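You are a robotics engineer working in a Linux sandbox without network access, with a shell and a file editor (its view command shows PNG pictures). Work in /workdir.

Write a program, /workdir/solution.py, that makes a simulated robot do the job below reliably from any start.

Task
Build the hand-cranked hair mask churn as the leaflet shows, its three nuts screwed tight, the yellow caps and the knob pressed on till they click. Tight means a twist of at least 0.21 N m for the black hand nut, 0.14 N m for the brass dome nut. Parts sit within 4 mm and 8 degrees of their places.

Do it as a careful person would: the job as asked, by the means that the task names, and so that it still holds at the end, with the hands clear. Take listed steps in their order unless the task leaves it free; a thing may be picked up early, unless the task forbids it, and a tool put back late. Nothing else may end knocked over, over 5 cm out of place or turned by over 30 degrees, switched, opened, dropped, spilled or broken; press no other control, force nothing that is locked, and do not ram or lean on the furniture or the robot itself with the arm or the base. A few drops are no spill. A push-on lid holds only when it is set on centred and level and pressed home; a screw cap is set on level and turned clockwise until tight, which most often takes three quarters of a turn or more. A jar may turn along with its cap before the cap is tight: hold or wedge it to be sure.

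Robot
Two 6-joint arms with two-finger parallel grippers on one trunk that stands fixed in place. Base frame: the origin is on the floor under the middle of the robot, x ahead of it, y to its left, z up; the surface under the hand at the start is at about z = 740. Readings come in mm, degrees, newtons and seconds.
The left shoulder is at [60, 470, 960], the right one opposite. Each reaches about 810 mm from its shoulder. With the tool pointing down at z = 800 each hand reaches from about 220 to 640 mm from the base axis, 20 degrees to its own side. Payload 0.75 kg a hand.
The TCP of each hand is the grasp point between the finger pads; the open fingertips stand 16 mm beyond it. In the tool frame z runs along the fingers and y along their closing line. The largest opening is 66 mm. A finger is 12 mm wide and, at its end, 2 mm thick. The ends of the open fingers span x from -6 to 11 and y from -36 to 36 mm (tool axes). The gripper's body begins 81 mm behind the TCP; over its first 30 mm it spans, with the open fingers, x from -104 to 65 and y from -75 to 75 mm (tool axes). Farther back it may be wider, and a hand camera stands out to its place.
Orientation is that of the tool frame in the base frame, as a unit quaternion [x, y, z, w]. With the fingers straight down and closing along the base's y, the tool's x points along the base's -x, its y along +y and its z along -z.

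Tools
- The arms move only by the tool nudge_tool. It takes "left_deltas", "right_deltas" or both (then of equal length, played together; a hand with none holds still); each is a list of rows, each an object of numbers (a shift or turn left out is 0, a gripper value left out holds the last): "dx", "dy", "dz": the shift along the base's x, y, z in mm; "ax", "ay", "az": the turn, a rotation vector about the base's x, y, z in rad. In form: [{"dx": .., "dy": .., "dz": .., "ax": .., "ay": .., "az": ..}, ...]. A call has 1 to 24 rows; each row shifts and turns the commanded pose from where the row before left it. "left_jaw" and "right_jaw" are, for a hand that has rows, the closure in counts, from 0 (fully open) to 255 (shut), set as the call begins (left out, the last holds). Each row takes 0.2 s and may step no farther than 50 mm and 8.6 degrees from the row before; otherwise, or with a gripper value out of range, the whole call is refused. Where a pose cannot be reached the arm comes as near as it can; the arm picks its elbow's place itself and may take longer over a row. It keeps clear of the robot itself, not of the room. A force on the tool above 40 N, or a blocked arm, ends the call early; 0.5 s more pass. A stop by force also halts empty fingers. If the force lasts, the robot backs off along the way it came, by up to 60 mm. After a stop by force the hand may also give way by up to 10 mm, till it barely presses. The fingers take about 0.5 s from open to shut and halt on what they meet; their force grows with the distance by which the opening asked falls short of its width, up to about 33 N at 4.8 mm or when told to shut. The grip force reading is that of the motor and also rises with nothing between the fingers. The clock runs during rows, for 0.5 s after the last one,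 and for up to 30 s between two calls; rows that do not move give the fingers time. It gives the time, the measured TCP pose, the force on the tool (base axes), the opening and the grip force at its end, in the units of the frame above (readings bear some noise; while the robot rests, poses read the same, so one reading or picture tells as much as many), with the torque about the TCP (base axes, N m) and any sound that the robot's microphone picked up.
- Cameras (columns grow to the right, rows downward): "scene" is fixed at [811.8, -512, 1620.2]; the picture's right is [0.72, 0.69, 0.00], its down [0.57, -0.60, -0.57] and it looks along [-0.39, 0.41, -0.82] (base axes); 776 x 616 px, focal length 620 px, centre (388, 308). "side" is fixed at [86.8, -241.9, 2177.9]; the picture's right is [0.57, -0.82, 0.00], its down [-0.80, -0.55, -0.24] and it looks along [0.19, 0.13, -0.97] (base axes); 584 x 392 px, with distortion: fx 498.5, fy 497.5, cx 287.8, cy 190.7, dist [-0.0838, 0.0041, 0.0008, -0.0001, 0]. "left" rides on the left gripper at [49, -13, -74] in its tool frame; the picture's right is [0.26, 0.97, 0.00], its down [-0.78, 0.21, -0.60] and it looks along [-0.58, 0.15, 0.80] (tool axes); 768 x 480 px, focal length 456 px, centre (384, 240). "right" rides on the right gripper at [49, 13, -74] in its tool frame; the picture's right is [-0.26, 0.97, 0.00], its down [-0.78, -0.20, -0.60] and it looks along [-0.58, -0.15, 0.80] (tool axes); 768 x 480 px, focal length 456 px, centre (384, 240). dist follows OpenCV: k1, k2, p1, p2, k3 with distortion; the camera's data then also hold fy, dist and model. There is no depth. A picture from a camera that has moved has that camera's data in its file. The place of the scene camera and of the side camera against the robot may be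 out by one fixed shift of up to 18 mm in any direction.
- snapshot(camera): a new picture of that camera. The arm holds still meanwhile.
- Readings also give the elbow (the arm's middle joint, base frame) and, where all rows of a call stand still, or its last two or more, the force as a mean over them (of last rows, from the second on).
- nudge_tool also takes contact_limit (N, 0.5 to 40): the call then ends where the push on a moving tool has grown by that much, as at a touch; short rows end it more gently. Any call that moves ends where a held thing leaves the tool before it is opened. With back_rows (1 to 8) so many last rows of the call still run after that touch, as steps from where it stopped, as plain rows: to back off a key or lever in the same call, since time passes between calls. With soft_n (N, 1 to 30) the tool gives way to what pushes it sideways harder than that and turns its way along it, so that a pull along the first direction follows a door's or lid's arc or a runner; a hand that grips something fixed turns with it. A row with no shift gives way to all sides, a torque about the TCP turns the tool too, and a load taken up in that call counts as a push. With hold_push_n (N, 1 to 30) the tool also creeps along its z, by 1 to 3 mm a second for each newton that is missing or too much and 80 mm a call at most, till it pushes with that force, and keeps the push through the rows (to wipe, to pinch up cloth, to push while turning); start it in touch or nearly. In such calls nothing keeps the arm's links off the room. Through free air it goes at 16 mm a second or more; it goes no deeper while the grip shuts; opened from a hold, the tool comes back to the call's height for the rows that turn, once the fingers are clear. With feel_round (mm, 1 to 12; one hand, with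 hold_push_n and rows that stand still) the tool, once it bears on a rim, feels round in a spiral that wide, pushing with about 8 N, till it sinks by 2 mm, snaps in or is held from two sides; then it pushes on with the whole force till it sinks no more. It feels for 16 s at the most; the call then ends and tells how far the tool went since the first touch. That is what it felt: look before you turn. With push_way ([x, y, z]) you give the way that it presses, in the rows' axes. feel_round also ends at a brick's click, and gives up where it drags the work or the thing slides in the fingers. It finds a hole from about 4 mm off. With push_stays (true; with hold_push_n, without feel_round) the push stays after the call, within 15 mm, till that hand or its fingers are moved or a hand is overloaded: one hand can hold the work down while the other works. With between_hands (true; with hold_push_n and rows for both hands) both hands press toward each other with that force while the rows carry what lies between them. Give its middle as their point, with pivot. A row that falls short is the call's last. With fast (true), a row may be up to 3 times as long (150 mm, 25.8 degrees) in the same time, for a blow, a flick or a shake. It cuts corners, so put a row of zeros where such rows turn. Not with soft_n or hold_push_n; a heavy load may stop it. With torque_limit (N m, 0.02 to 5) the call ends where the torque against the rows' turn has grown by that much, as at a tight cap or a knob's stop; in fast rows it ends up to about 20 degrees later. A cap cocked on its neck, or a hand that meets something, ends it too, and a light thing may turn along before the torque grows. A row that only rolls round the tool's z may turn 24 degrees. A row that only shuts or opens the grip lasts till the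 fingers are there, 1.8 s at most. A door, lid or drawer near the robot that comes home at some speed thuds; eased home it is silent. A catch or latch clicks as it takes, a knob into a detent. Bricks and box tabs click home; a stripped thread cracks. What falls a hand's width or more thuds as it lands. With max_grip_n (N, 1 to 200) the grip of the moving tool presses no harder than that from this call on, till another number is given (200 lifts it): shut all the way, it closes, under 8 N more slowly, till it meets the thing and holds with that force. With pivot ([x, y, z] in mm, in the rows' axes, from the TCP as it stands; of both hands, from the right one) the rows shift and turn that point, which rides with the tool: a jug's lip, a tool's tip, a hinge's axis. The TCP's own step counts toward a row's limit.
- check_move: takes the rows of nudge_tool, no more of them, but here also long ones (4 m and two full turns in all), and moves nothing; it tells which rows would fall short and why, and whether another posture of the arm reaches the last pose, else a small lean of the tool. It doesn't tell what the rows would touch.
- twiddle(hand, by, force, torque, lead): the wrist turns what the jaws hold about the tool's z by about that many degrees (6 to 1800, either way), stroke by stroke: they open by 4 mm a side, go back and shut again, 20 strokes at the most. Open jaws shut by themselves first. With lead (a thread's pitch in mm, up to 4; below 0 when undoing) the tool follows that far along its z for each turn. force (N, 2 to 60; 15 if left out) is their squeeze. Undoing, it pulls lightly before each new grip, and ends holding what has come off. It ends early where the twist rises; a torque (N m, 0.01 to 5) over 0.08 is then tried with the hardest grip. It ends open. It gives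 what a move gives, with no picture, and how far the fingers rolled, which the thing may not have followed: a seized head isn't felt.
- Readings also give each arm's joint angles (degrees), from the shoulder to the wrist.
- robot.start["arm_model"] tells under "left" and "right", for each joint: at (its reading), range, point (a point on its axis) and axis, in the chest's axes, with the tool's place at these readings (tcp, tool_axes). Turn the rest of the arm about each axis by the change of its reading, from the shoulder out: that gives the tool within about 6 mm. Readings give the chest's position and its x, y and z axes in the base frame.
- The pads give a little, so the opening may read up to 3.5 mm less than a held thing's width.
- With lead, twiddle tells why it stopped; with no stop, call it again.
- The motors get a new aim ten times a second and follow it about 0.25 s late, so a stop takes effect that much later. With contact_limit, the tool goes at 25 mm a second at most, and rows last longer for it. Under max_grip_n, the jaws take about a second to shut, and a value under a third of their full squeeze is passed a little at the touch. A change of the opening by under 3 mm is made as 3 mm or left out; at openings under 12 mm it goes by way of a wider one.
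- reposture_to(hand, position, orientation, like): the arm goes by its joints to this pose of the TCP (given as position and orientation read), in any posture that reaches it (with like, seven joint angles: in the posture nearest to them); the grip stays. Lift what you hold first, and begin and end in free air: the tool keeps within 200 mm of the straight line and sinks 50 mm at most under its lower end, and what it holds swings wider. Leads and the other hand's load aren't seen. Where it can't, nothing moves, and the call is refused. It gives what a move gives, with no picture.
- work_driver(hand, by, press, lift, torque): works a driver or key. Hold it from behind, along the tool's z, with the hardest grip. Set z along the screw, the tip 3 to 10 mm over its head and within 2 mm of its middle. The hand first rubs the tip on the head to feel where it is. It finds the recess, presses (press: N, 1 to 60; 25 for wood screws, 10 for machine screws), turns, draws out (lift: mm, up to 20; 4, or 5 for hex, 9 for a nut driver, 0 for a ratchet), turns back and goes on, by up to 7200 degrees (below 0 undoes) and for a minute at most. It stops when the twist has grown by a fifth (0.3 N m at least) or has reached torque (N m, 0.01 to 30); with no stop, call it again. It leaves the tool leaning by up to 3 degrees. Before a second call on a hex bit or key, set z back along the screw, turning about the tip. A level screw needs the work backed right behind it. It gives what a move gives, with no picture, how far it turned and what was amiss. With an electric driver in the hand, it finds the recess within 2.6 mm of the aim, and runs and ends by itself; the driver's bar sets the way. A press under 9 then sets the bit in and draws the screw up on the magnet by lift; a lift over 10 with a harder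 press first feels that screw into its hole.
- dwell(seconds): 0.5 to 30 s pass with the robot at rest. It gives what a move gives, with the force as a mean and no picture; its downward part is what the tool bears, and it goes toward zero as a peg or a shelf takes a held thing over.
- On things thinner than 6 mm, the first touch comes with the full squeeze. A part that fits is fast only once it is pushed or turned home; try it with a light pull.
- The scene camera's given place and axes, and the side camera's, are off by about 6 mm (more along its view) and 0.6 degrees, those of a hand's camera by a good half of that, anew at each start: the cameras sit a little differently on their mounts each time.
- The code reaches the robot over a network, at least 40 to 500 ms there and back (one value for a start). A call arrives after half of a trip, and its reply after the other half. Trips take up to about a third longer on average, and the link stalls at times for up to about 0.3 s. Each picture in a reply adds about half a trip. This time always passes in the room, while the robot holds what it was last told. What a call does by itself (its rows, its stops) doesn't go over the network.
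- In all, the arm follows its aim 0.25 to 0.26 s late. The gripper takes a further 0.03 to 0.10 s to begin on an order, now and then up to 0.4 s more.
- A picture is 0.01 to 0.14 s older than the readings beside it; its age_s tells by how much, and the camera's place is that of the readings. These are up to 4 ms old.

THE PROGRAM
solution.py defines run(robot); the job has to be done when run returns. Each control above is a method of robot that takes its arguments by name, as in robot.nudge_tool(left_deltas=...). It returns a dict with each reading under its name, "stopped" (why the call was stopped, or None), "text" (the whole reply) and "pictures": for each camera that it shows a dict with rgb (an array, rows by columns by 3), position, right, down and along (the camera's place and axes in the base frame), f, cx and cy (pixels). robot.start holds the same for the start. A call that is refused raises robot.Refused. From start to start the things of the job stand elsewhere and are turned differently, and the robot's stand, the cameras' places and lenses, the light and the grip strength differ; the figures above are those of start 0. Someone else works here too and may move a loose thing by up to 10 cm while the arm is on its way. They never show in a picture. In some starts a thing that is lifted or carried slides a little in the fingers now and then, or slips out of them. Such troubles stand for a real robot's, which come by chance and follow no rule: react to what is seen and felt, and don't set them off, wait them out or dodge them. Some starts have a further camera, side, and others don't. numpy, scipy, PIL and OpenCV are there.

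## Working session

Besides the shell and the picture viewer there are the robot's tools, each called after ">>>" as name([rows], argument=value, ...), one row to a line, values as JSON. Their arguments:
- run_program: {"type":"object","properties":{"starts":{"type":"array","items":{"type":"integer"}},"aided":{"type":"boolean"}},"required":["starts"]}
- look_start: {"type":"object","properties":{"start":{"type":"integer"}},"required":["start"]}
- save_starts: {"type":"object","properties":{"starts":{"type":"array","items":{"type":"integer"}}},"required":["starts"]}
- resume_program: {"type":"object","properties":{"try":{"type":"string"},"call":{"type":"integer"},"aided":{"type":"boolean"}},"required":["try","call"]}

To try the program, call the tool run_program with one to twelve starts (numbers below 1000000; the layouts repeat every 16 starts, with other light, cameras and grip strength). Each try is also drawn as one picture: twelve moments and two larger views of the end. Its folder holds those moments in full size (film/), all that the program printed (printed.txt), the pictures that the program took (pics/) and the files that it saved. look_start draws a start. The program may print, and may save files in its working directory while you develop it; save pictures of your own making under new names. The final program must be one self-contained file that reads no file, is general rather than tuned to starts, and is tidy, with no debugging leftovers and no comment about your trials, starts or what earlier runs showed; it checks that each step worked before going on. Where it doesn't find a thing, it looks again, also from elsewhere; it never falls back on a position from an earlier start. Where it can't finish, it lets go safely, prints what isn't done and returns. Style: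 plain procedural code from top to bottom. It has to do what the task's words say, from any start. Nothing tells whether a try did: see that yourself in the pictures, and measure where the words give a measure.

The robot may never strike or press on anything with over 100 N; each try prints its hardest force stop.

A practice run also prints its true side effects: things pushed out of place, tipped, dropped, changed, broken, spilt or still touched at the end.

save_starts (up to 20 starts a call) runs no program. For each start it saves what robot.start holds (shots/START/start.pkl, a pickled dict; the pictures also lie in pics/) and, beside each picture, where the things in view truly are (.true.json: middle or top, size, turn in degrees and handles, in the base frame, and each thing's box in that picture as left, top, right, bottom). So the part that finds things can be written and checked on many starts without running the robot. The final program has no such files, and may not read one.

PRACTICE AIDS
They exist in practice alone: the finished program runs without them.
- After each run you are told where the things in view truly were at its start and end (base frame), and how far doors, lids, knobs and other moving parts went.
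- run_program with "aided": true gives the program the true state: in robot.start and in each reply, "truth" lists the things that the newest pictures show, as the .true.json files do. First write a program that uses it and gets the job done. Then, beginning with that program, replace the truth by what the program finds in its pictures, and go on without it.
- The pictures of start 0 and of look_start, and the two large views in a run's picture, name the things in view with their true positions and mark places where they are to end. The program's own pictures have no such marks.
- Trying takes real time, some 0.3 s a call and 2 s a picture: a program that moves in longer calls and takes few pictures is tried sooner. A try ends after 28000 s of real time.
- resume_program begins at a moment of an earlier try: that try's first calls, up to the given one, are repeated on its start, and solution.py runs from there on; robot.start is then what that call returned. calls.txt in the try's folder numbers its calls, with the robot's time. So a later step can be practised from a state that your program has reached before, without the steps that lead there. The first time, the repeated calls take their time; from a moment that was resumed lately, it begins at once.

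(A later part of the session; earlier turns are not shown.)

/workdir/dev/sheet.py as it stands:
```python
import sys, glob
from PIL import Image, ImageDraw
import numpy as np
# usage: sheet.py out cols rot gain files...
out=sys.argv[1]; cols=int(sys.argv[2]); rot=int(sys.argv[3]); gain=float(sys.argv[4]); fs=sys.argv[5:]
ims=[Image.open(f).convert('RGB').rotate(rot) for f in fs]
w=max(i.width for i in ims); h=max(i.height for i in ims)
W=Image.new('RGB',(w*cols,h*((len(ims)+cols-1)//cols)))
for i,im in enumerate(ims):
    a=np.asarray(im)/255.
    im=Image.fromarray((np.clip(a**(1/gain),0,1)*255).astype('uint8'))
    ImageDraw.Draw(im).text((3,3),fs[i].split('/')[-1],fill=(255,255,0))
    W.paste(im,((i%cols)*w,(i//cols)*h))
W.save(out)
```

View /tmp/a.png

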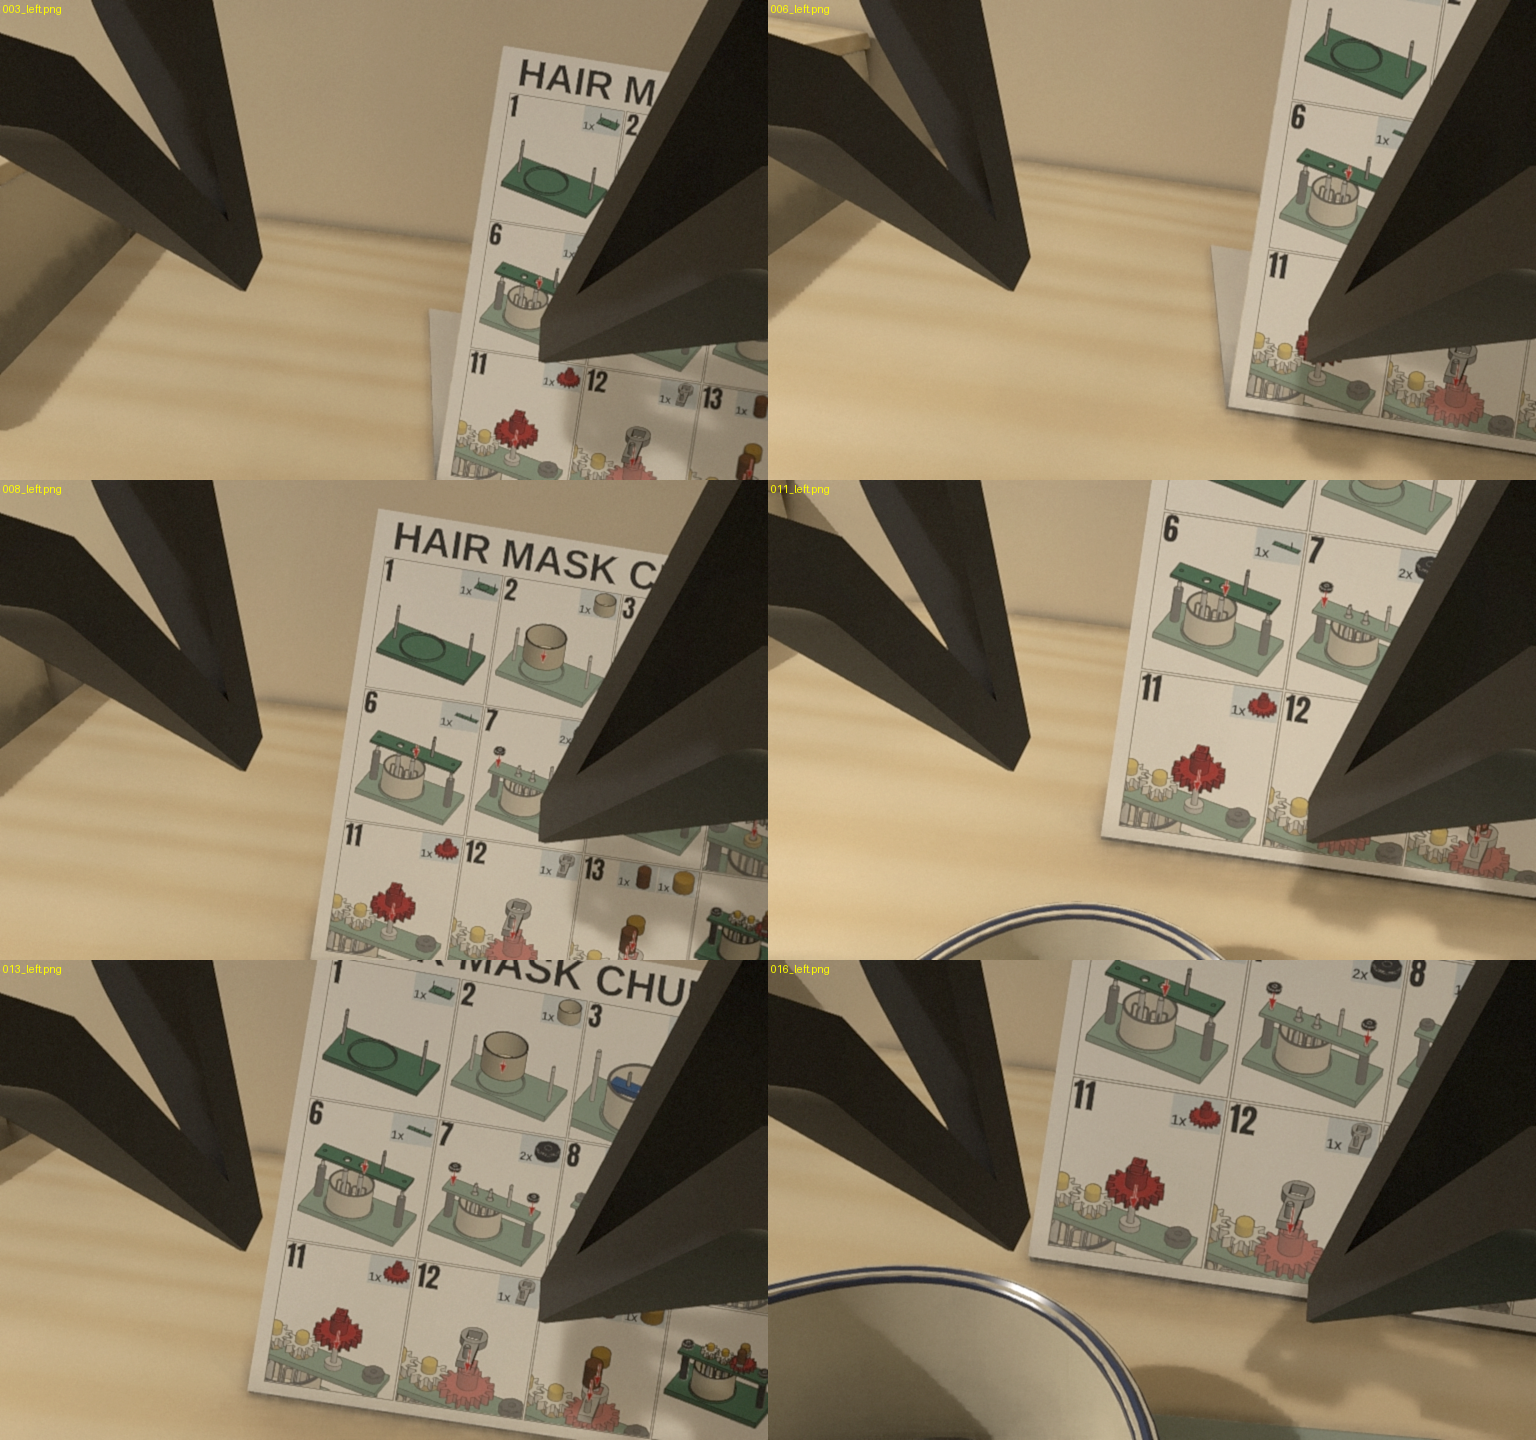

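```bash
cd /workdir; cat > dev/kin.py <<'EOF'
import numpy as np, pickle
from scipy.spatial.transform import Rotation as Rot
IDX=[0,1,3,4,5,6]
def rotv(v): return Rot.from_rotvec(v).as_matrix()
class Arm:
    def __init__(s, start, h):
        m=start['arm_model'][h]; c=np.array(start['chest position'])
        s.q0=np.radians(np.array(m['at'])[IDX]); s.P=np.array(m['point'])[IDX]+c
        A=np.array(m['axis'])[IDX]; s.A=A/np.linalg.norm(A,axis=1)[:,None]
        s.T0=np.eye(4); s.T0[:3,:3]=Rot.from_matrix(np.array(m['tool_axes']).T).as_matrix(); s.T0[:3,3]=np.array(m['tcp'])+c
        s.rng=np.radians(np.array(m['range'])[IDX])
    def fk(s,q,full=False):
        T=np.eye(4); pts=[]; axs=[]
        for i in range(6):
            pts.append(T[:3,:3]@s.P[i]+T[:3,3]); axs.append(T[:3,:3]@s.A[i])
            R=rotv(s.A[i]*(q[i]-s.q0[i])); M=np.eye(4); M[:3,:3]=R; M[:3,3]=s.P[i]-R@s.P[i]
            T=T@M
        T=T@s.T0
        return (T,np.array(pts),np.array(axs)) if full else T
    def jac(s,q):
        T,p,a=s.fk(q,True)
        return T,np.vstack([np.cross(a,T[:3,3]-p).T,a.T])
    def ik(s,T,q):
        q=np.array(q,float)
        for _ in range(40):
            C,J=s.jac(q)
            e=np.r_[T[:3,3]-C[:3,3],Rot.from_matrix(T[:3,:3]@C[:3,:3].T).as_rotvec()]
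            d=np.linalg.lstsq(J,e,rcond=None)[0]
            q+=d*min(1,0.3/max(1e-9,abs(d).max()))
            if abs(d).max()<1e-8: break
        return q
def pose(r,h):
    T=np.eye(4); T[:3,:3]=Rot.from_quat(r[h+'_orientation']).as_matrix(); T[:3,3]=r[h+'_position']; return T
def joints(r,h): return np.radians(np.array(r[h+'_joint angles'])[IDX])
if __name__=='__main__':
    np.set_printoptions(precision=3,suppress=True,linewidth=150)
    for st in range(16):
        S=pickle.load(open(f'/workdir/shots/{st}/start.pkl','rb'))
        print(st,S['chest position'],S['left_position'],S['right_position'],list(S['pictures']),[round(S['pictures'][c]['f'],1) for c in S['pictures']], S['pictures']['scene']['position'],[ 'dist' in S['pictures'][c] for c in S['pictures']])
        if st<2:
          for h in ('left','right'):
            a=Arm(S,h); T,p,ax=a.fk(np.zeros(6),True); print(T,p,ax,sep='\n')
EOF
python3 dev/kin.py
```

```text
0 [-0.1, -0.0, 960.1] [338.8, 97.6, 1044.5] [397.2, -284.0, 1022.7] ['scene', 'right', 'left', 'side'] [619.6, 455.9, 455.9, 498.5] [ 811.8 -512.  1620.2] [False, False, False, True]
[[   1.       0.001   -0.001  119.254]
 [  -0.001    1.      -0.     469.983]
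 [   0.001    0.       1.    1759.904]
 [   0.       0.       0.       1.   ]]
[[  59.9    470.     912.1  ]
 [  59.9    470.     960.1  ]
 [ 119.43   470.004 1260.051]
 [ 119.404  469.977 1460.063]
 [ 119.341  469.962 1560.075]
 [ 119.29   469.984 1664.89 ]]
[[ 0.  0. -1.]
 [-0.  1.  0.]
 [-0.  1.  0.]
 [ 0.  0. -1.]
 [-0.  1.  0.]
 [ 0.  0. -1.]]
[[   1.      -0.001   -0.001  119.473]
 [   0.001    1.      -0.    -470.036]
 [   0.001    0.       1.    1759.807]
 [   0.       0.       0.       1.   ]]
[[  59.9   -470.     912.   ]
 [  59.9   -470.     960.1  ]
 [ 119.485 -470.004 1260.079]
 [ 119.447 -470.043 1460.079]
 [ 119.527 -470.063 1560.089]
 [ 119.578 -470.    1664.8  ]]
[[ 0.  0.  1.]
 [-0.  1.  0.]
 [-0.  1.  0.]
 [ 0. -0.  1.]
 [-0.  1.  0.]
 [ 0. -0.  1.]]
1 [0.0, -0.1, 959.9] [323.2, 143.5, 1019.8] [328.1, -129.1, 984.4] ['scene', 'right', 'left', 'side'] [670.5, 455.9, 455.9, 498.5] [ 628.5  736.9 1448.7] [False, False, False, True]
[[   1.       0.001   -0.001  119.529]
 [  -0.001    1.      -0.     469.926]
 [   0.001    0.       1.    1759.617]
 [   0.       0.       0.       1.   ]]
[[  60.     469.9    911.8  ]
 [  60.     469.9    959.9  ]
 [ 119.591  469.89  1259.909]
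 [ 119.551  469.879 1459.876]
 [ 119.578  469.912 1559.895]
 [ 119.587  469.85  1664.606]]
[[ 0.  0. -1.]
 [ 0.  1.  0.]
 [ 0.  1.  0.]
 [ 0.  0. -1.]
 [ 0.  1.  0.]
 [-0.  0. -1.]]
[[   1.      -0.001   -0.001  119.432]
 [   0.001    1.       0.    -470.052]
 [   0.001   -0.       1.    1759.64 ]
 [   0.       0.       0.       1.   ]]
[[  60.    -470.1    911.9  ]
 [  60.    -470.1    959.9  ]
 [ 119.535 -470.159 1259.873]
 [ 119.503 -470.144 1459.875]
 [ 119.481 -470.105 1559.915]
 [ 119.516 -470.098 1664.729]]
[[ 0.  0.  1.]
 [-0.  1.  0.]
 [-0.  1.  0.]
 [ 0.  0.  1.]
 [ 0.  1. -0.]
 [-0.  0.  1.]]
2 [-0.1, -0.0, 960.0] [366.9, 199.2, 1017.1] [340.4, -89.7, 1009.3] ['scene', 'right', 'left', 'side'] [676.7, 455.9, 455.9, 471.7] [ 905.4  225.4 1700.5] [False, False, False, True]
3 [-0.0, 0.0, 960.0] [409.5, 278.6, 1001.5] [274.1, -89.7, 1073.6] ['scene', 'right', 'left', 'side'] [663.0, 455.9, 455.9, 420.8] [ 768.4  741.3 1399.8] [False, False, False, True]
4 [-0.1, -0.2, 959.9] [279.4, 72.4, 1070.6] [376.6, -178.6, 1004.6] ['scene', 'right', 'left', 'side'] [621.6, 455.9, 455.9, 416.7] [ 838.8 -411.5 1629.9] [False, False, False, True]
5 [0.0, -0.2, 959.9] [275.5, 86.3, 1083.3] [320.6, -147.2, 1003.6] ['scene', 'right', 'left', 'side'] [846.2, 455.9, 455.9, 498.5] [ 648.6 1123.7 1553.1] [False, False, False, True]
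6 [0.1, -0.2, 960.1] [366.4, 200.1, 1021.7] [263.9, -116.1, 1074.8] ['scene', 'right', 'left', 'side'] [638.4, 455.9, 455.9, 494.1] [ 149.4  839.8 1424. ] [False, False, False, True]
7 [-0.0, -0.1, 960.1] [342.0, 86.2, 1037.1] [309.2, -170.2, 1088.6] ['scene', 'right', 'left', 'side'] [846.2, 455.9, 455.9, 456.1] [ 745.4 1042.  1618.8] [False, False, False, True]
8 [-0.0, 0.0, 959.9] [349.3, 40.9, 992.0] [393.9, -326.4, 1054.8] ['scene', 'right', 'left', 'side'] [726.0, 455.9, 455.9, 375.6] [ 877.2 -344.4 1676.2] [False, False, False, True]
9 [0.0, -0.1, 960.0] [329.9, 123.5, 1003.1] [300.7, -185.9, 1092.5] ['scene', 'right', 'left', 'side'] [731.6, 455.9, 455.9, 498.5] [ 630.   723.7 1444.6] [False, False, False, True]
10 [0.0, 0.0, 960.2] [317.1, 155.9, 1033.6] [320.9, -146.6, 1044.5] ['scene', 'right', 'left', 'side'] [846.2, 455.9, 455.9, 387.4] [ 579.  1028.3 1615. ] [False, False, False, True]
11 [0.0, -0.1, 960.0] [274.8, 89.0, 1068.7] [363.5, -203.9, 1042.9] ['scene', 'right', 'left', 'side'] [846.2, 455.9, 455.9, 375.9] [ 679.5 1061.9 1682.4] [False, False, False, True]
12 [-0.0, 0.0, 959.9] [315.1, 160.2, 1069.9] [316.6, -156.2, 1077.2] ['scene', 'right', 'left', 'side'] [698.2, 455.9, 455.9, 498.5] [ 579.1  746.5 1479.7] [False, False, False, True]
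13 [0.0, -0.1, 960.1] [323.0, 143.2, 1041.2] [333.9, -111.9, 1016.3] ['scene', 'right', 'left', 'side'] [749.6, 455.9, 455.9, 487.4] [  20.7  492.6 1661.7] [False, False, False, True]
14 [-0.3, -0.1, 959.8] [277.7, 79.2, 1058.7] [370.1, -243.6, 1045.3] ['scene', 'right', 'left', 'side'] [668.3, 455.9, 455.9, 498.5] [ 286.2  763.1 1408.6] [False, False, False, True]
15 [-0.0, -0.2, 960.0] [317.6, 154.6, 1057.0] [332.7, -115.8, 1021.0] ['scene', 'right', 'left', 'side'] [704.2, 455.9, 455.9, 458.8] [ 428.6  807.6 1489. ] [False, False, False, True]
```

```bash
cd /workdir; python3 -c "
import json,glob
for s in range(16):
    seen={}
    for f in glob.glob(f'shots/{s}/pics/*.true.json'):
        for t in json.load(open(f))['things']:
            seen[(t['name'],tuple(t['centre']))]=t
    print(s,'; '.join(f\"{t['name'].split()[-1] if t['name']!='big gear' else 'BIG'} {int(t['centre'][0])},{int(t['centre'][1])},{int(t['centre'][2])}\"+(f\" y{int(t['yaw'])}\" if t['name'] in('churn base','green bridge','pivot bar') else '')+(f\" T{t['tilt']}\" if t['tilt'] else '') for k,t in sorted(seen.items()) if s>=6))
" | tail -10
```

```text
6 BIG 558,-180,770; sleeve 343,360,789; sleeve 408,360,789; bush 317,216,755; bush 444,429,748; base 493,10,808 y-90; arm 392,-214,761; pot 550,232,783; bridge 353,10,791 y-90; bar 568,378,768 y-75; gear 322,-425,746; gear 466,-363,754; collar 470,-180,752; paddle 362,497,753 T89; paddle 416,174,800; cap 541,-281,755
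7 BIG 608,-245,770; sleeve 393,310,789; sleeve 458,310,789; bush 339,-53,751 T36; bush 360,266,755; base 565,-44,808 y-109; arm 453,-245,761; pot 600,182,783; bridge 403,-40,791 y-90; bar 646,337,768 y-80; gear 532,-419,754; gear 664,-398,754; collar 344,-210,750 T35; paddle 404,156,800; paddle 523,385,792; cap 435,-389,755
8 BIG 592,-312,770; sleeve 343,260,789; sleeve 408,260,789; bush 312,91,755; bush 395,307,755; base 493,-90,808 y-90; arm 403,-295,761; pot 550,132,783; bridge 353,-90,791 y-90; bar 602,297,768 y162; gear 450,-404,754; gear 593,-443,754; collar 449,-338,752; paddle 297,321,792; paddle 404,99,800; cap 464,-511,747
9 BIG 508,-245,770; sleeve 293,310,789; sleeve 358,310,789; bush 268,145,755; bush 417,295,755; base 454,-31,808 y-81; arm 357,-234,761; pot 500,182,783; bridge 314,-14,791 y-96; bar 408,389,760 y-173; gear 485,-325,754; gear 552,-413,754; collar 575,-249,749 T26; paddle 358,148,800; paddle 499,386,792; cap 376,-426,755
10 BIG 581,-201,770; sleeve 343,360,789; sleeve 408,360,789; bush 314,264,755; bush 369,419,748 T3; base 493,10,808 y-90; arm 420,-242,761; pot 550,232,783; bridge 353,10,791 y-90; bar 496,365,768 y64; gear 465,-325,754; gear 597,-291,754; collar 292,-112,749 T30; paddle 396,211,800; paddle 428,285,800; cap 482,-257,755
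11 BIG 601,-228,770; sleeve 343,360,789; sleeve 408,360,789; bush 320,170,755; bush 457,429,748; base 493,10,808 y-90; arm 442,-212,761; pot 550,232,783; bridge 348,-16,791 y-70; bar 326,444,765 y-74 T6; gear 559,-424,746; gear 614,-303,754; collar 492,-221,752; paddle 358,284,800; paddle 428,210,800; cap 564,-355,755
12 BIG 558,-195,770; sleeve 343,360,789; sleeve 408,360,789; bush 288,180,751 T53; bush 577,336,755; base 493,10,808 y-90; arm 399,-213,761; pot 550,232,783; bridge 353,10,791 y-90; bar 350,438,765 y47 T7; gear 438,-417,746; gear 461,-325,754; collar 470,-180,752; paddle 396,193,800; paddle 483,387,800; cap 500,-423,747
13 BIG 559,-241,770; sleeve 343,360,789; sleeve 408,360,789; bush 286,106,751 T53; bush 492,442,748; base 562,29,808 y92; arm 399,-215,761; pot 550,232,783; bridge 353,10,791 y-90; bar 556,377,768 y86; gear 327,-319,754; gear 492,-401,752 T14; collar 452,-191,752; paddle 389,205,800; paddle 615,368,800; cap 617,-367,755
14 BIG 558,-245,770; sleeve 343,310,789; sleeve 408,310,789; bush 299,381,748; bush 331,128,755; base 469,-35,808 y-89; arm 452,-284,761; pot 550,182,783; bridge 353,-40,791 y-90; bar 535,356,768 y-5; gear 553,-465,746; gear 584,-377,754; collar 470,-230,752; paddle 395,157,800; paddle 488,290,800; cap 380,-321,755
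15 BIG 593,-199,770; sleeve 343,360,789; sleeve 408,360,789; bush 279,194,753 T90; bush 497,401,755; base 493,10,808 y-90; arm 403,-195,761; pot 486,231,783; bridge 348,24,791 y-99; bar 308,427,766 y140 T8; gear 325,-257,754; gear 553,-353,754; collar 489,-208,752; paddle 312,261,800; paddle 608,439,792; cap 587,-417,747
```

```bash
cd /workdir; cat > dev/kin.py <<'EOF'
import numpy as np, pickle
from scipy.spatial.transform import Rotation as Rot
IDX=[0,1,3,4,5,6]
SH={'left':np.array([60,470,960.]),'right':np.array([60,-470,960.])}
SG={'left':np.array([-1,1,1,-1,1,-1.]),'right':np.ones(6)}
def rotv(v): return Rot.from_rotvec(v).as_matrix()
def Rz(a): c,s=np.cos(a),np.sin(a); return np.array([[c,-s,0],[s,c,0],[0,0,1.]])
def Ry(a): c,s=np.cos(a),np.sin(a); return np.array([[c,0,s],[0,1,0],[-s,0,c]])
def Rx(a): c,s=np.cos(a),np.sin(a); return np.array([[1,0,0],[0,c,-s],[0,s,c]])
def HT(R,p):
    T=np.eye(4); T[:3,:3]=R; T[:3,3]=p; return T
UP=np.array([59.55,0,300.]); LU=np.linalg.norm(UP); AU=np.arctan2(59.55,300); LF=300.; LH=199.8
def fk(h,q,full=False):
    R0=Rz(q[0]); R1=R0@Ry(q[1]); e=SH[h]+R1@UP; R2=R1@Ry(q[2]); w=e+R2[:,2]*LF
    R3=R2@Rz(q[3]); R4=R3@Ry(q[4]); R5=R4@Rz(q[5]); T=HT(R5,w+R5[:,2]*LH)
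    if full: return T,np.array([SH[h],SH[h],e,w,w,w]),np.array([[0,0,1],R0[:,1],R0[:,1],R2[:,2],R3[:,1],R4[:,2]])
    return T
def jac(h,q):
    T,p,a=fk(h,q,True); return np.vstack([np.cross(a,T[:3,3]-p).T,a.T])
def ik(h,T):
    w=T[:3,3]-T[:3,2]*LH-SH[h]; q0=np.arctan2(w[1],w[0]); r=np.hypot(w[0],w[1]); d=np.linalg.norm(w)
    c=(d*d-LU*LU-LF*LF)/(2*LU*LF)
    if abs(c)>1: return None
    b=np.arccos(c); q1=np.arctan2(r,w[2])-np.arctan2(LF*np.sin(b),LU+LF*c)-AU; q2=b+AU
    M=(Rz(q0)@Ry(q1+q2)).T@T[:3,:3]
    return np.array([q0,q1,q2,np.arctan2(M[1,2],M[0,2]),np.arccos(np.clip(M[2,2],-1,1)),np.arctan2(M[2,1],-M[2,0])])
def pose(r,h): return HT(Rot.from_quat(r[h+'_orientation']).as_matrix(),r[h+'_position'])
def joints(r,h): return np.radians(np.array(r[h+'_joint angles'])[IDX])*SG[h]
DOWN=np.diag([-1.,1,-1])
EOF
cat > dev/ex.py <<'EOF'
# experiment helper
import sys; sys.path.insert(0,'/workdir/dev')
from kin import *
import time
class X:
    def __init__(s,robot):
        s.robot=robot; s.r=dict(robot.start); s.cmd={h:pose(s.r,h) for h in SH}; s.log=[]; s.shots=[]
    def rows(s,h,T,mm=30,deg=8,n=None):
        C=s.cmd[h]; d=T[:3,3]-C[:3,3]; rv=Rot.from_matrix(T[:3,:3]@C[:3,:3].T).as_rotvec()
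        n=n or int(max(1,np.ceil(np.linalg.norm(d)/mm),np.ceil(np.degrees(np.linalg.norm(rv))/deg)))
        s.cmd[h]=T.copy()
        return [dict(zip(('dx','dy','dz','ax','ay','az'),map(float,np.r_[d,rv]/n)))]*n
    def call(s,h,rows,tag='',**kw):
        while len(rows)>24:
            s.robot.nudge_tool(**{h+'_deltas':rows[:24]}); rows=rows[24:]
        r=s.robot.nudge_tool(**{h+'_deltas':rows},**kw); s.r=r
        extra=[l for l in r['text'].split('\n') if not l.startswith(('left_','right_','clock','chest','left joints allow','right joints allow'))]
        if extra or r['stopped']: print(tag,r['stopped'],extra)
        s.log.append(dict(h=h,tag=tag,cmd=s.cmd[h].copy(),r={k:v for k,v in r.items() if k not in('pictures','text','truth')}))
        return r
    def go(s,h,T,tag='',hold=0,mm=30,**kw):
        return s.call(h,s.rows(h,T,mm)+[{'dx':0}]*hold,tag,**kw)
    def snap(s,cam,tag=''):
        r=s.robot.snapshot(camera=cam); p=r['pictures'][cam]
        s.shots.append(dict(cam=cam,tag=tag,pic=p,r={k:v for k,v in s.r.items() if k not in('pictures','text','truth')},cmd={h:s.cmd[h].copy() for h in s.cmd},truth=r.get('truth')))
        return p
    def save(s):
        pickle.dump(s.log,open('log.pkl','wb')); pickle.dump(s.shots,open('shots.pkl','wb'))
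EOF
cat > solution.py <<'EOF'
import sys; sys.path.insert(0,'/workdir/dev')
from ex import *
def run(robot):
    x=X(robot); h='right'
    for k,p in enumerate(([450,-250,930],[330,-400,900])):
        T=HT(Rz(0.4)@DOWN,p); x.go(h,T,hold=2); q=ik(h,T)
        seq=list(np.arange(0,2.01,.2))+list(np.arange(1.8,-2.01,-.2))+list(np.arange(-1.8,.01,.2))
        for a in seq:
            x.go(h,fk(h,q+np.radians(a)*np.array([1,-1,1,1,1,1])),tag=f'p{k}')
        for i in range(3): x.go(h,x.cmd[h],tag=f'p{k}',hold=3)
    x.go(h,HT(DOWN,[400,-300,1000]))
    x.go('left',HT(DOWN,[350,300,1020]))
    for yaw,z,y in ((15,960,-130),(25,930,-130),(15,880,-130)):
        x.go(h,HT(Rz(np.radians(yaw))@Ry(-np.radians(30))@DOWN,[620,y,z]),hold=2); x.snap(h)
    x.save()
EOF
```

```text
(no output)
```

>>> run_program(starts=[0])

```text
start 0: the program ran to its end; ended at 129 s after 98 calls; force stops 0; side effects: none; picture: runs/004_start0/film.png
truly, at the start (base frame, mm): churn base middle [493.0, -90.0, 808.0], turned -90.0 degrees; enamel pot middle [550.0, 132.0, 783.0], turned -90.0 degrees; pivot bar middle [575.0, 382.0, 760.0], turned -171.0 degrees; wire paddle middle [428.0, 110.0, 800.0], turned -90.0 degrees; black sleeve middle [408.0, 260.0, 789.0], turned -90.0 degrees; brass bush middle [301.0, 92.0, 755.0], turned -146.0 degrees; small gear middle [595.0, -396.0, 754.0], turned 134.0 degrees; wire paddle middle [417.0, 388.0, 753.0], turned -169.0 degrees; black sleeve middle [343.0, 260.0, 789.0], turned -90.0 degrees; brass bush middle [288.0, 185.0, 751.0], turned -28.0 degrees; small gear middle [486.0, -400.0, 754.0], turned -90.0 degrees; green bridge middle [353.0, -90.0, 791.0], turned -90.0 degrees; steel collar middle [291.0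, -276.0, 749.0], turned 91.0 degrees; big gear middle [590.0, -311.0, 770.0], turned 84.0 degrees; crank arm middle [446.0, -306.0, 761.0], turned 177.0 degrees; yellow shaft cap middle [447.0, -510.0, 747.0], turned -101.0 degrees
truly, at the end (base frame, mm): churn base middle [493.0, -90.0, 808.0], turned -90.0 degrees; enamel pot middle [550.0, 132.0, 783.0], turned -90.0 degrees; pivot bar middle [575.0, 382.0, 760.0], turned -171.0 degrees; wire paddle middle [428.0, 110.0, 800.0], turned -90.0 degrees; black sleeve middle [408.0, 260.0, 789.0], turned -90.0 degrees; brass bush middle [301.0, 92.0, 755.0], turned -146.0 degrees; small gear middle [595.0, -396.0, 754.0], turned 134.0 degrees; wire paddle middle [417.0, 388.0, 753.0], turned -169.0 degrees; black sleeve middle [343.0, 260.0, 789.0], turned -90.0 degrees; brass bush middle [288.0, 185.0, 751.0], turned -28.0 degrees; small gear middle [486.0, -400.0, 754.0], turned -90.0 degrees; green bridge middle [353.0, -90.0, 791.0], turned -90.0 degrees; steel collar middle [291.0, -276.0, 749.0], turned 91.0 degrees; big gear middle [590.0, -311.0, 770.0], turned 84.0 degrees; crank arm middle [446.0, -306.0, 761.0], turned 177.0 degrees; yellow shaft cap middle [447.0, -510.0, 747.0], turned -101.0 degrees
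```

```bash
cd /workdir; cat runs/004_start0/printed.txt; python3 -c "import matplotlib; print(matplotlib.__version__)"; cat > /tmp/an.py <<'EOF'
import sys; sys.path.insert(0,'/workdir/dev')
from kin import *
np.set_printoptions(precision=2,suppress=True,linewidth=170)
L=pickle.load(open('/workdir/runs/004_start0/log.pkl','rb'))
L=[l for l in L if l['tag']=='p0']
q0=ik('right',L[0]['cmd'])
print(np.degrees(q0))
for l in L:
    r=l['r']; qc=ik('right',l['cmd']); q=ik('right',pose(r,'right'))
    J=jac('right',q); J[:3]/=1000
    tau=J.T@np.r_[r['right_contact_force'],r['right_moment']]
    print('%.1f'%np.degrees(qc-q0)[0],np.degrees(q-q0),tau, r['clock'])
print(np.degrees(joints(r,'right')-q))
EOF
python3 /tmp/an.py; python3 dev/sheet.py /tmp/a.png 2 180 1.5 $(ls runs/004_start0/pics/*_right.png | tail -3)
```

```text
[29.43 20.66 86.78  0.   72.56  6.51]
0.0 [-0.2  -0.45  0.57  0.38  0.25  0.01] [0.07 0.15 1.37 0.08 1.05 0.03] 3.2
0.2 [-0.04 -0.42  0.48  0.49  0.27 -0.22] [ 0.08  0.47  1.3  -0.02  0.6  -0.01] 4.4
0.4 [ 0.18 -0.4   0.5   0.49  0.22 -0.01] [-0.1  -0.46 -1.24 -0.11 -0.66 -0.03] 5.7
0.6 [ 0.33 -0.42  0.7   0.68  0.23  0.2 ] [ 0.04 -0.07 -1.02 -0.07 -0.73 -0.04] 6.9
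0.8 [ 0.56 -0.43  0.82  0.95  0.52  0.46] [ 0.1  -0.09 -1.53 -0.03 -1.23 -0.05] 8.2
1.0 [ 0.67 -0.49  1.08  1.11  0.74  0.66] [-0.32 -0.07 -1.43 -0.24 -1.15 -0.07] 9.3
1.2 [ 1.01 -0.45  1.5   1.31  0.83  0.91] [ 0.   -0.49 -2.05 -0.01 -1.31 -0.02] 10.6
1.4 [ 1.09 -0.56  1.54  1.62  1.04  0.91] [ 0.15  0.35 -1.62  0.02 -1.49 -0.03] 11.8
1.6 [ 1.21 -0.94  1.93  1.89  1.05  1.08] [-0.08  0.21 -1.63 -0.06 -1.41 -0.  ] 13.0
1.8 [ 1.39 -1.17  2.38  2.08  1.01  1.19] [-0.12 -0.16 -1.92 -0.06 -1.42 -0.04] 14.3
2.0 [ 1.53 -1.32  2.39  2.36  1.17  1.24] [-0.24  0.3  -1.68 -0.19 -1.51 -0.01] 15.4
1.8 [ 1.52 -1.28  2.3   2.32  1.48  1.24] [-0.04  1.02  0.81  0.01 -0.03 -0.02] 16.6
1.6 [ 1.48 -1.26  2.14  2.28  1.51  1.22] [ 0.14  0.36  0.76  0.06  0.25 -0.02] 17.8
1.4 [ 1.44 -1.33  1.73  1.74  1.57  1.24] [-0.01  0.37  0.85 -0.05  0.38 -0.02] 19.0
1.2 [ 1.29 -1.24  1.63  1.84  1.55  1.05] [-0.22  0.5   1.4  -0.09  0.88  0.01] 20.3
1.0 [ 0.99 -1.28  1.55  1.83  1.32  0.64] [-0.3   0.31  1.57 -0.11  1.1   0.  ] 21.6
0.8 [ 0.88 -1.25  1.45  1.22  1.11  0.6 ] [-0.07  0.37  1.5   0.01  1.04  0.  ] 22.8
0.6 [ 0.68 -1.21  1.37  1.1   0.82  0.43] [ 0.41  0.19  1.4   0.22  1.05 -0.02] 24.0
0.4 [ 0.34 -0.87  1.06  0.98  0.47  0.12] [ 0.38 -0.06  0.92  0.21  0.82  0.01] 25.2
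0.2 [ 0.02 -0.62  0.69  1.09  0.55 -0.34] [ 0.12  0.39  1.67  0.05  1.06 -0.03] 26.4
0.0 [ 0.01 -0.56  0.68  0.53 -0.04 -0.31] [ 0.2  -0.11  0.53  0.14  0.55  0.01] 27.6
-0.2 [-0.32 -0.39  0.61  0.57 -0.03 -0.53] [ 0.31 -0.15  1.37  0.2   1.18  0.02] 28.8
-0.4 [-0.51  0.02  0.17  0.19 -0.37 -0.61] [-0.19 -0.15  0.87  0.01  0.85  0.03] 30.0
-0.6 [-0.6   0.26 -0.09  0.04 -0.42 -0.65] [-0.09  0.28  1.66  0.03  1.04  0.03] 31.3
-0.8 [-0.89  0.47 -0.31  0.05 -0.77 -0.94] [0.01 0.18 0.82 0.07 0.59 0.03] 32.6
-1.0 [-1.27  0.71 -0.58 -0.06 -0.7  -1.29] [-0.08  0.36  1.55  0.    0.96  0.  ] 33.9
-1.2 [-1.2   0.88 -0.74 -0.77 -1.   -1.48] [-0.26 -0.03  0.98 -0.1   0.86  0.01] 35.1
-1.4 [-1.48  1.21 -0.98 -0.69 -1.24 -1.77] [ 0.56  0.38  1.84  0.24  1.25 -0.04] 36.3
-1.6 [-1.77  1.34 -1.12 -0.63 -1.48 -2.08] [0.47 0.26 1.35 0.29 0.96 0.03] 37.5
-1.8 [-1.76  1.56 -1.33 -1.28 -1.54 -1.98] [ 0.38  0.61  1.88  0.19  1.15 -0.01] 38.6
-2.0 [-2.03  1.63 -1.42 -1.26 -1.89 -2.37] [-0.08  0.15  1.44  0.01  1.12  0.01] 39.8
-1.8 [-2.03  1.68 -1.48 -1.26 -1.89 -2.37] [-0.01 -0.51 -0.4   0.07  0.05  0.05] 41.1
-1.6 [-2.02  1.66 -1.39 -1.14 -1.99 -2.28] [-0.12 -0.58 -0.98 -0.06 -0.52  0.03] 42.3
-1.4 [-1.94  1.65 -1.3  -1.01 -1.62 -2.13] [-0.39 -0.1  -0.78 -0.17 -0.68  0.03] 43.5
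-1.2 [-1.53  1.57 -1.16 -0.99 -1.57 -1.84] [-0.03 -0.24 -0.88 -0.09 -0.65 -0.05] 44.7
-1.0 [-1.3   1.6  -0.84 -0.85 -1.48 -1.65] [ 0.25 -0.37 -0.95  0.1  -0.67 -0.01] 45.8
-0.8 [-1.09  1.55 -0.68 -0.68 -1.04 -1.49] [-0.04  0.27 -0.77 -0.09 -0.84 -0.02] 47.0
-0.6 [-0.98  1.58 -0.54 -0.46 -0.9  -0.76] [ 0.34  0.17 -1.43  0.07 -1.25 -0.03] 48.3
-0.4 [-0.76  1.53 -0.48 -0.09 -0.54 -0.66] [ 0.43  0.16 -1.23  0.12 -1.09 -0.04] 49.4
-0.2 [-0.55  1.2  -0.12 -0.09 -0.57 -0.45] [ 0.16  0.11 -1.67  0.04 -1.32  0.01] 50.7
0.0 [-0.44  0.98  0.    0.3  -0.47 -0.57] [-0.31  0.23 -2.09 -0.2  -1.75 -0.01] 51.9
0.0 [-0.43  0.92  0.08  0.3  -0.49 -0.56] [-0.43  0.25 -1.42 -0.23 -1.29 -0.04] 53.6
0.0 [-0.38  0.91  0.1   0.33 -0.39 -0.53] [-0.4  -0.21 -1.67 -0.2  -1.2  -0.01] 55.4
0.0 [-0.37  0.86  0.13  0.33 -0.37 -0.51] [-0.06 -0.37 -1.79 -0.05 -1.2  -0.02] 57.2
[ 0.04  0.08 -0.01 -0.03  0.11  0.1 ]Traceback (most recent call last):
  File "<string>", line 1, in <module>
    import matplotlib; print(matplotlib.__version__)
    ^^^^^^^^^^^^^^^^^
ModuleNotFoundError: No module named 'matplotlib'
```

View /tmp/a.png

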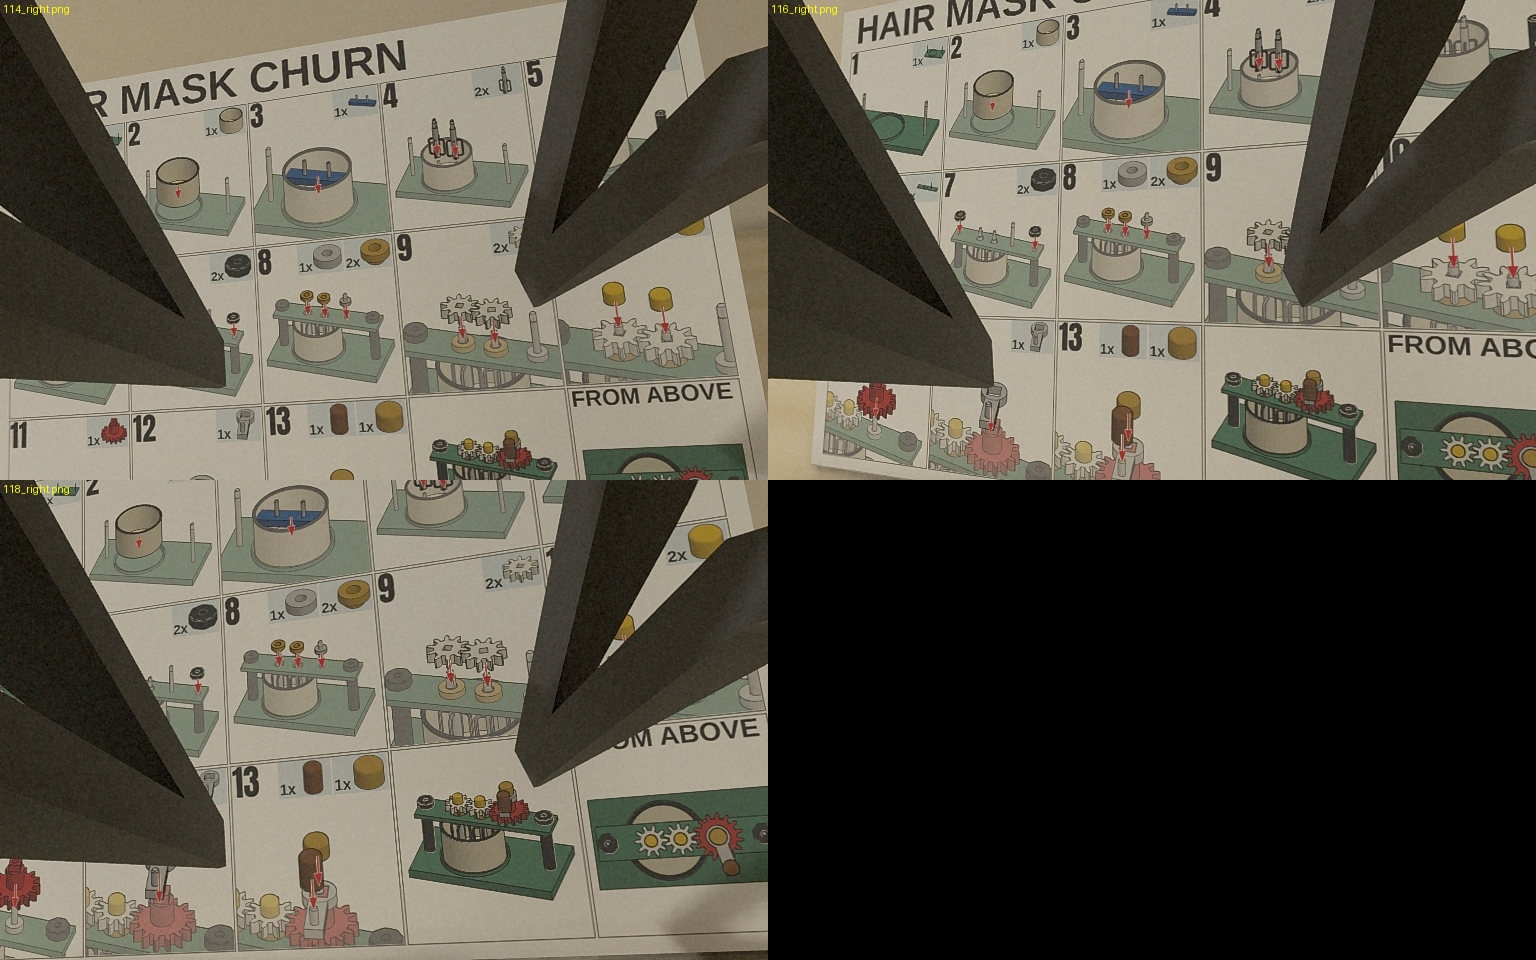

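```bash
cd /workdir; cat > /tmp/an.py <<'EOF'
import sys; sys.path.insert(0,'/workdir/dev')
from kin import *
np.set_printoptions(precision=2,suppress=True,linewidth=170,formatter={'float':lambda v:'%5.2f'%v})
L=pickle.load(open('/workdir/runs/004_start0/log.pkl','rb'))
L=[l for l in L if l['tag']=='p1']
q0=ik('right',L[0]['cmd'])
for l in L[:44:1]:
    r=l['r']; qc=ik('right',l['cmd']); q=joints(r,'right'); T=pose(r,'right'); F=fk('right',q)
    print('%4.1f'%np.degrees(qc-q0)[0],np.degrees(q-qc),'tcp-cmd',T[:3,3]-l['cmd'][:3,3],'tcp-fk',T[:3,3]-F[:3,3],np.degrees(Rot.from_matrix(T[:3,:3]@F[:3,:3].T).as_rotvec()))
EOF
python3 /tmp/an.py
```

```text
 0.0 [ 0.07 -0.17 -0.24  0.60  0.91 -0.32] tcp-cmd [-1.70  1.80  1.90] tcp-fk [ 0.22  0.15  0.01] [-0.01 -0.07 -0.02]
 0.2 [-0.13 -0.07 -0.24  0.70  0.61 -0.92] tcp-cmd [-0.70  1.34  1.80] tcp-fk [ 0.13  0.10  0.39] [ 0.08 -0.06 -0.14]
 0.4 [-0.43  0.03 -0.34  0.60  0.51 -1.02] tcp-cmd [ 0.50  0.19  1.60] tcp-fk [ 0.03  0.40  0.24] [ 0.00 -0.07 -0.00]
 0.6 [-0.53 -0.07 -0.24  0.80  0.31 -1.12] tcp-cmd [ 0.80 -0.04  1.30] tcp-fk [ 0.18 -0.01 -0.12] [-0.01  0.03 -0.01]
 0.8 [-0.43  0.13 -0.34  0.60  0.61 -0.82] tcp-cmd [ 0.51 -0.47  1.20] tcp-fk [ 0.47 -0.20  0.29] [ 0.06 -0.11 -0.06]
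 1.0 [-0.63  0.13 -0.34  0.80  0.41 -1.12] tcp-cmd [ 0.92 -0.29  1.20] tcp-fk [ 0.09  0.12  0.28] [ 0.04 -0.01 -0.17]
 1.2 [-0.63  0.03 -0.34  0.70  0.21 -1.22] tcp-cmd [ 1.64 -0.49  1.40] tcp-fk [-0.05 -0.02  0.02] [-0.04 -0.05  0.00]
 1.4 [-0.73  0.03 -0.34  0.60  0.41 -0.92] tcp-cmd [ 1.46 -1.18  1.90] tcp-fk [ 0.24  0.16  0.50] [ 0.03 -0.11  0.00]
 1.6 [-0.53 -0.17 -0.04  0.50  0.31 -0.72] tcp-cmd [ 0.38 -1.36  1.20] tcp-fk [ 0.65 -0.29  0.17] [-0.03 -0.11 -0.08]
 1.8 [-0.53 -0.07 -0.24  0.40  0.51 -0.72] tcp-cmd [ 0.51 -1.03  1.60] tcp-fk [ 0.24  0.17  0.16] [ 0.02 -0.07 -0.03]
 2.0 [-0.53 -0.17 -0.14  0.60  0.31 -0.82] tcp-cmd [ 0.74 -0.59  1.69] tcp-fk [ 0.46 -0.02  0.22] [ 0.03 -0.09 -0.15]
 1.8 [-0.33 -0.37  0.06  0.80  0.51 -0.72] tcp-cmd [-1.59  0.47  1.80] tcp-fk [ 0.26  0.08  0.22] [ 0.03 -0.09 -0.02]
 1.6 [-0.23 -0.57  0.26  1.00  0.71 -0.82] tcp-cmd [-3.62  1.04  1.90] tcp-fk [ 0.22  0.11  0.22] [ 0.02 -0.08 -0.20]
 1.4 [-0.13 -0.77  0.36  0.80  0.71 -0.62] tcp-cmd [-4.44  0.62  2.20] tcp-fk [-0.20 -0.04  0.06] [ 0.09  0.02 -0.09]
 1.2 [-0.23 -0.77  0.36  1.00  0.91 -0.62] tcp-cmd [-4.86  0.81  2.70] tcp-fk [ 0.07  0.19  0.52] [ 0.10 -0.08 -0.10]
 1.0 [-0.13 -0.97  0.36  0.90  1.01 -0.82] tcp-cmd [-4.98  0.71  3.00] tcp-fk [ 0.16 -0.03 -0.10] [-0.00 -0.13  0.03]
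 0.8 [-0.13 -0.77  0.06  1.10  1.21 -0.82] tcp-cmd [-4.09  1.33  3.50] tcp-fk [ 0.23 -0.26 -0.01] [-0.01 -0.14  0.02]
 0.6 [-0.13 -0.77  0.26  0.90  1.01 -0.62] tcp-cmd [-4.40  0.96  2.90] tcp-fk [ 0.31  0.10  0.29] [ 0.08 -0.13 -0.00]
 0.4 [-0.03 -0.77  0.26  0.70  0.81 -0.62] tcp-cmd [-3.80  0.99  3.00] tcp-fk [ 0.21  0.08  0.41] [ 0.06 -0.17 -0.07]
 0.2 [-0.23 -0.47  0.26  0.90  0.71 -0.62] tcp-cmd [-3.80  0.64  1.10] tcp-fk [ 0.06  0.07 -0.07] [ 0.04 -0.05  0.03]
 0.0 [-0.03 -0.57  0.36  0.70  0.71 -0.62] tcp-cmd [-4.40  1.00  1.40] tcp-fk [ 0.08  0.21  0.20] [ 0.14 -0.04 -0.05]
-0.2 [-0.33 -0.47  0.26  0.90  0.91 -1.02] tcp-cmd [-4.29  0.27  1.50] tcp-fk [ 0.13  0.34  0.34] [ 0.13 -0.04 -0.04]
-0.4 [-0.13 -0.67  0.36  0.80  0.81 -0.72] tcp-cmd [-4.58  0.65  1.70] tcp-fk [ 0.09  0.10  0.01] [ 0.01  0.00 -0.10]
-0.6 [-0.13 -0.57  0.16  1.00  1.01 -0.72] tcp-cmd [-4.27  0.84  1.89] tcp-fk [ 0.09 -0.39 -0.18] [-0.01  0.10 -0.10]
-0.8 [-0.13 -0.77  0.36  0.90  1.01 -0.52] tcp-cmd [-5.25  0.65  2.09] tcp-fk [ 0.07 -0.05 -0.08] [-0.08 -0.05 -0.06]
-1.0 [-0.13 -0.87  0.36  0.80  1.01 -0.92] tcp-cmd [-5.42  0.46  2.29] tcp-fk [-0.28  0.02 -0.38] [-0.06 -0.08 -0.02]
-1.2 [-0.13 -0.67  0.36  1.00  1.01 -0.92] tcp-cmd [-5.49  0.79  1.68] tcp-fk [-0.02 -0.18  0.01] [-0.06 -0.08 -0.16]
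-1.4 [-0.13 -0.77  0.36  0.80  0.91 -0.82] tcp-cmd [-4.86  0.72  2.08] tcp-fk [ 0.04  0.22 -0.10] [ 0.02 -0.00 -0.03]
-1.6 [-0.13 -0.77  0.26  0.70  0.91 -0.72] tcp-cmd [-4.32  0.37  2.28] tcp-fk [-0.11  0.01 -0.35] [ 0.03  0.07 -0.09]
-1.8 [-0.23 -0.67  0.26  0.90  1.01 -0.92] tcp-cmd [-4.68  0.02  2.47] tcp-fk [ 0.00 -0.30  0.36] [-0.05 -0.06  0.03]
-2.0 [-0.03 -0.67  0.36  0.80  0.91 -0.72] tcp-cmd [-4.73  0.99  1.97] tcp-fk [ 0.37  0.01  0.29] [-0.03 -0.09 -0.14]
-1.8 [-0.23 -0.47  0.06  0.60  0.71 -0.52] tcp-cmd [-2.28  0.22  1.97] tcp-fk [ 0.15  0.28 -0.06] [-0.04 -0.10  0.04]
-1.6 [-0.43 -0.27 -0.14  0.90  0.41 -1.02] tcp-cmd [-0.32  0.37  2.08] tcp-fk [ 0.03  0.10  0.15] [-0.01  0.00  0.01]
-1.4 [-0.63 -0.07 -0.24  0.80  0.41 -1.22] tcp-cmd [ 0.24 -0.68  1.18] tcp-fk [-0.10  0.21 -0.18] [ 0.01  0.05 -0.04]
-1.2 [-0.53  0.13 -0.34  0.70  0.31 -1.22] tcp-cmd [ 1.21 -0.51  0.98] tcp-fk [ 0.15 -0.04  0.18] [-0.03 -0.16  0.02]
-1.0 [-0.53  0.23 -0.44  0.60  0.41 -0.82] tcp-cmd [ 1.18 -0.84  0.59] tcp-fk [-0.13 -0.15 -0.16] [ 0.08  0.02  0.01]
-0.8 [-0.43  0.13 -0.34  0.40  0.31 -0.72] tcp-cmd [ 1.15 -0.65  0.99] tcp-fk [-0.01  0.12  0.16] [ 0.10 -0.07  0.01]
-0.6 [-0.63 -0.07 -0.04  0.70  0.11 -1.12] tcp-cmd [ 0.23 -0.86  0.89] tcp-fk [ 0.01  0.24  0.39] [ 0.03 -0.09 -0.03]
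-0.4 [-0.63  0.13 -0.24  0.70  0.31 -1.32] tcp-cmd [ 0.22 -1.15  0.60] tcp-fk [-0.36 -0.16  0.19] [-0.02 -0.04 -0.12]
-0.2 [-0.43  0.03 -0.14  0.50  0.21 -1.12] tcp-cmd [ 0.31 -0.33  0.30] tcp-fk [-0.00  0.29 -0.16] [-0.02 -0.03 -0.12]
 0.0 [-0.63  0.03 -0.04  0.80  0.01 -1.12] tcp-cmd [ 0.70 -0.70 -0.10] tcp-fk [ 0.29 -0.02 -0.14] [-0.07 -0.16 -0.12]
 0.0 [-0.63  0.03 -0.04  0.80  0.01 -1.12] tcp-cmd [ 0.40 -0.80 -0.10] tcp-fk [-0.01 -0.12 -0.14] [-0.09 -0.04 -0.12]
 0.0 [-0.63  0.03  0.06  0.80  0.01 -1.02] tcp-cmd [ 0.10 -0.80 -0.00] tcp-fk [ 0.30  0.03  0.40] [ 0.05 -0.12 -0.02]
 0.0 [-0.63 -0.07  0.06  0.80  0.11 -1.02] tcp-cmd [-0.20 -0.80  0.20] tcp-fk [ 0.24  0.09  0.11] [ 0.05 -0.12 -0.02]
```

```bash
cd /workdir; cat > dev/camu.py <<'EOF'
import numpy as np, cv2
def camT(p):
    T=np.eye(4); M=np.array([p['right'],p['down'],p['along']]).T; u,_,vt=np.linalg.svd(M); T[:3,:3]=u@vt; T[:3,3]=p['position']; return T
def proj(p,X,T=None):
    T=camT(p) if T is None else T
    Y=(np.asarray(X,float)-T[:3,3])@T[:3,:3]; x=Y[...,0]/Y[...,2]; y=Y[...,1]/Y[...,2]
    if 'dist' in p:
        k=p['dist']; r2=x*x+y*y; s=1+k[0]*r2+k[1]*r2*r2; x,y=x*s+2*k[2]*x*y+k[3]*(r2+2*x*x),y*s+k[2]*(r2+2*y*y)+2*k[3]*x*y
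    return np.stack([p['f']*x+p['cx'],p.get('fy',p['f'])*y+p['cy']],-1)
def back(p,u,v,z,T=None):
    T=camT(p) if T is None else T
    d=T[:3,:3]@np.array([(u-p['cx'])/p['f'],(v-p['cy'])/p['f'],1]); return T[:3,3]+d*(z-T[2,3])/d[2]
def ortho(p,z=748,x=(230,720),y=(-580,560),s=1.,T=None):
    xs=np.arange(x[1],x[0],-1/s); ys=np.arange(y[1],y[0],-1/s)
    X=np.stack(np.broadcast_arrays(xs[:,None],ys[None,:],z),-1); uv=proj(p,X,T).astype('float32')
    return cv2.remap(p['rgb'],uv[...,0],uv[...,1],cv2.INTER_CUBIC)
EOF
python3 -c "
import sys; sys.path.insert(0,'dev')
from camu import *; import pickle
from PIL import Image
S=pickle.load(open('shots/0/start.pkl','rb')); p=S['pictures']['scene']
for n,(u,v,z) in dict(nut=(268,376,755),nut2=(309,307,750),dome=(211,385,750),knob=(215,477,758),cap=(143,466,748),peg=(502,235,755),cap0=(203,522,747),bush=(417,226,757)).items(): print(n,back(p,u,v,z).round())
ims=[]
for s in (0,2,8):
    p=pickle.load(open(f'shots/{s}/start.pkl','rb'))['pictures']['scene']; ims.append(ortho(p,s=1.2))
Image.fromarray(np.vstack(ims)).save('/tmp/a.png')
"
```

```text
nut [ 354. -306.  755.]
nut2 [ 300. -170.  750.]
dome [ 299. -377.  750.]
knob [ 426. -464.  758.]
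cap [ 333. -525.  748.]
peg [441. 182. 755.]
cap0 [ 460. -513.  747.]
bush [314.  89. 757.]
```

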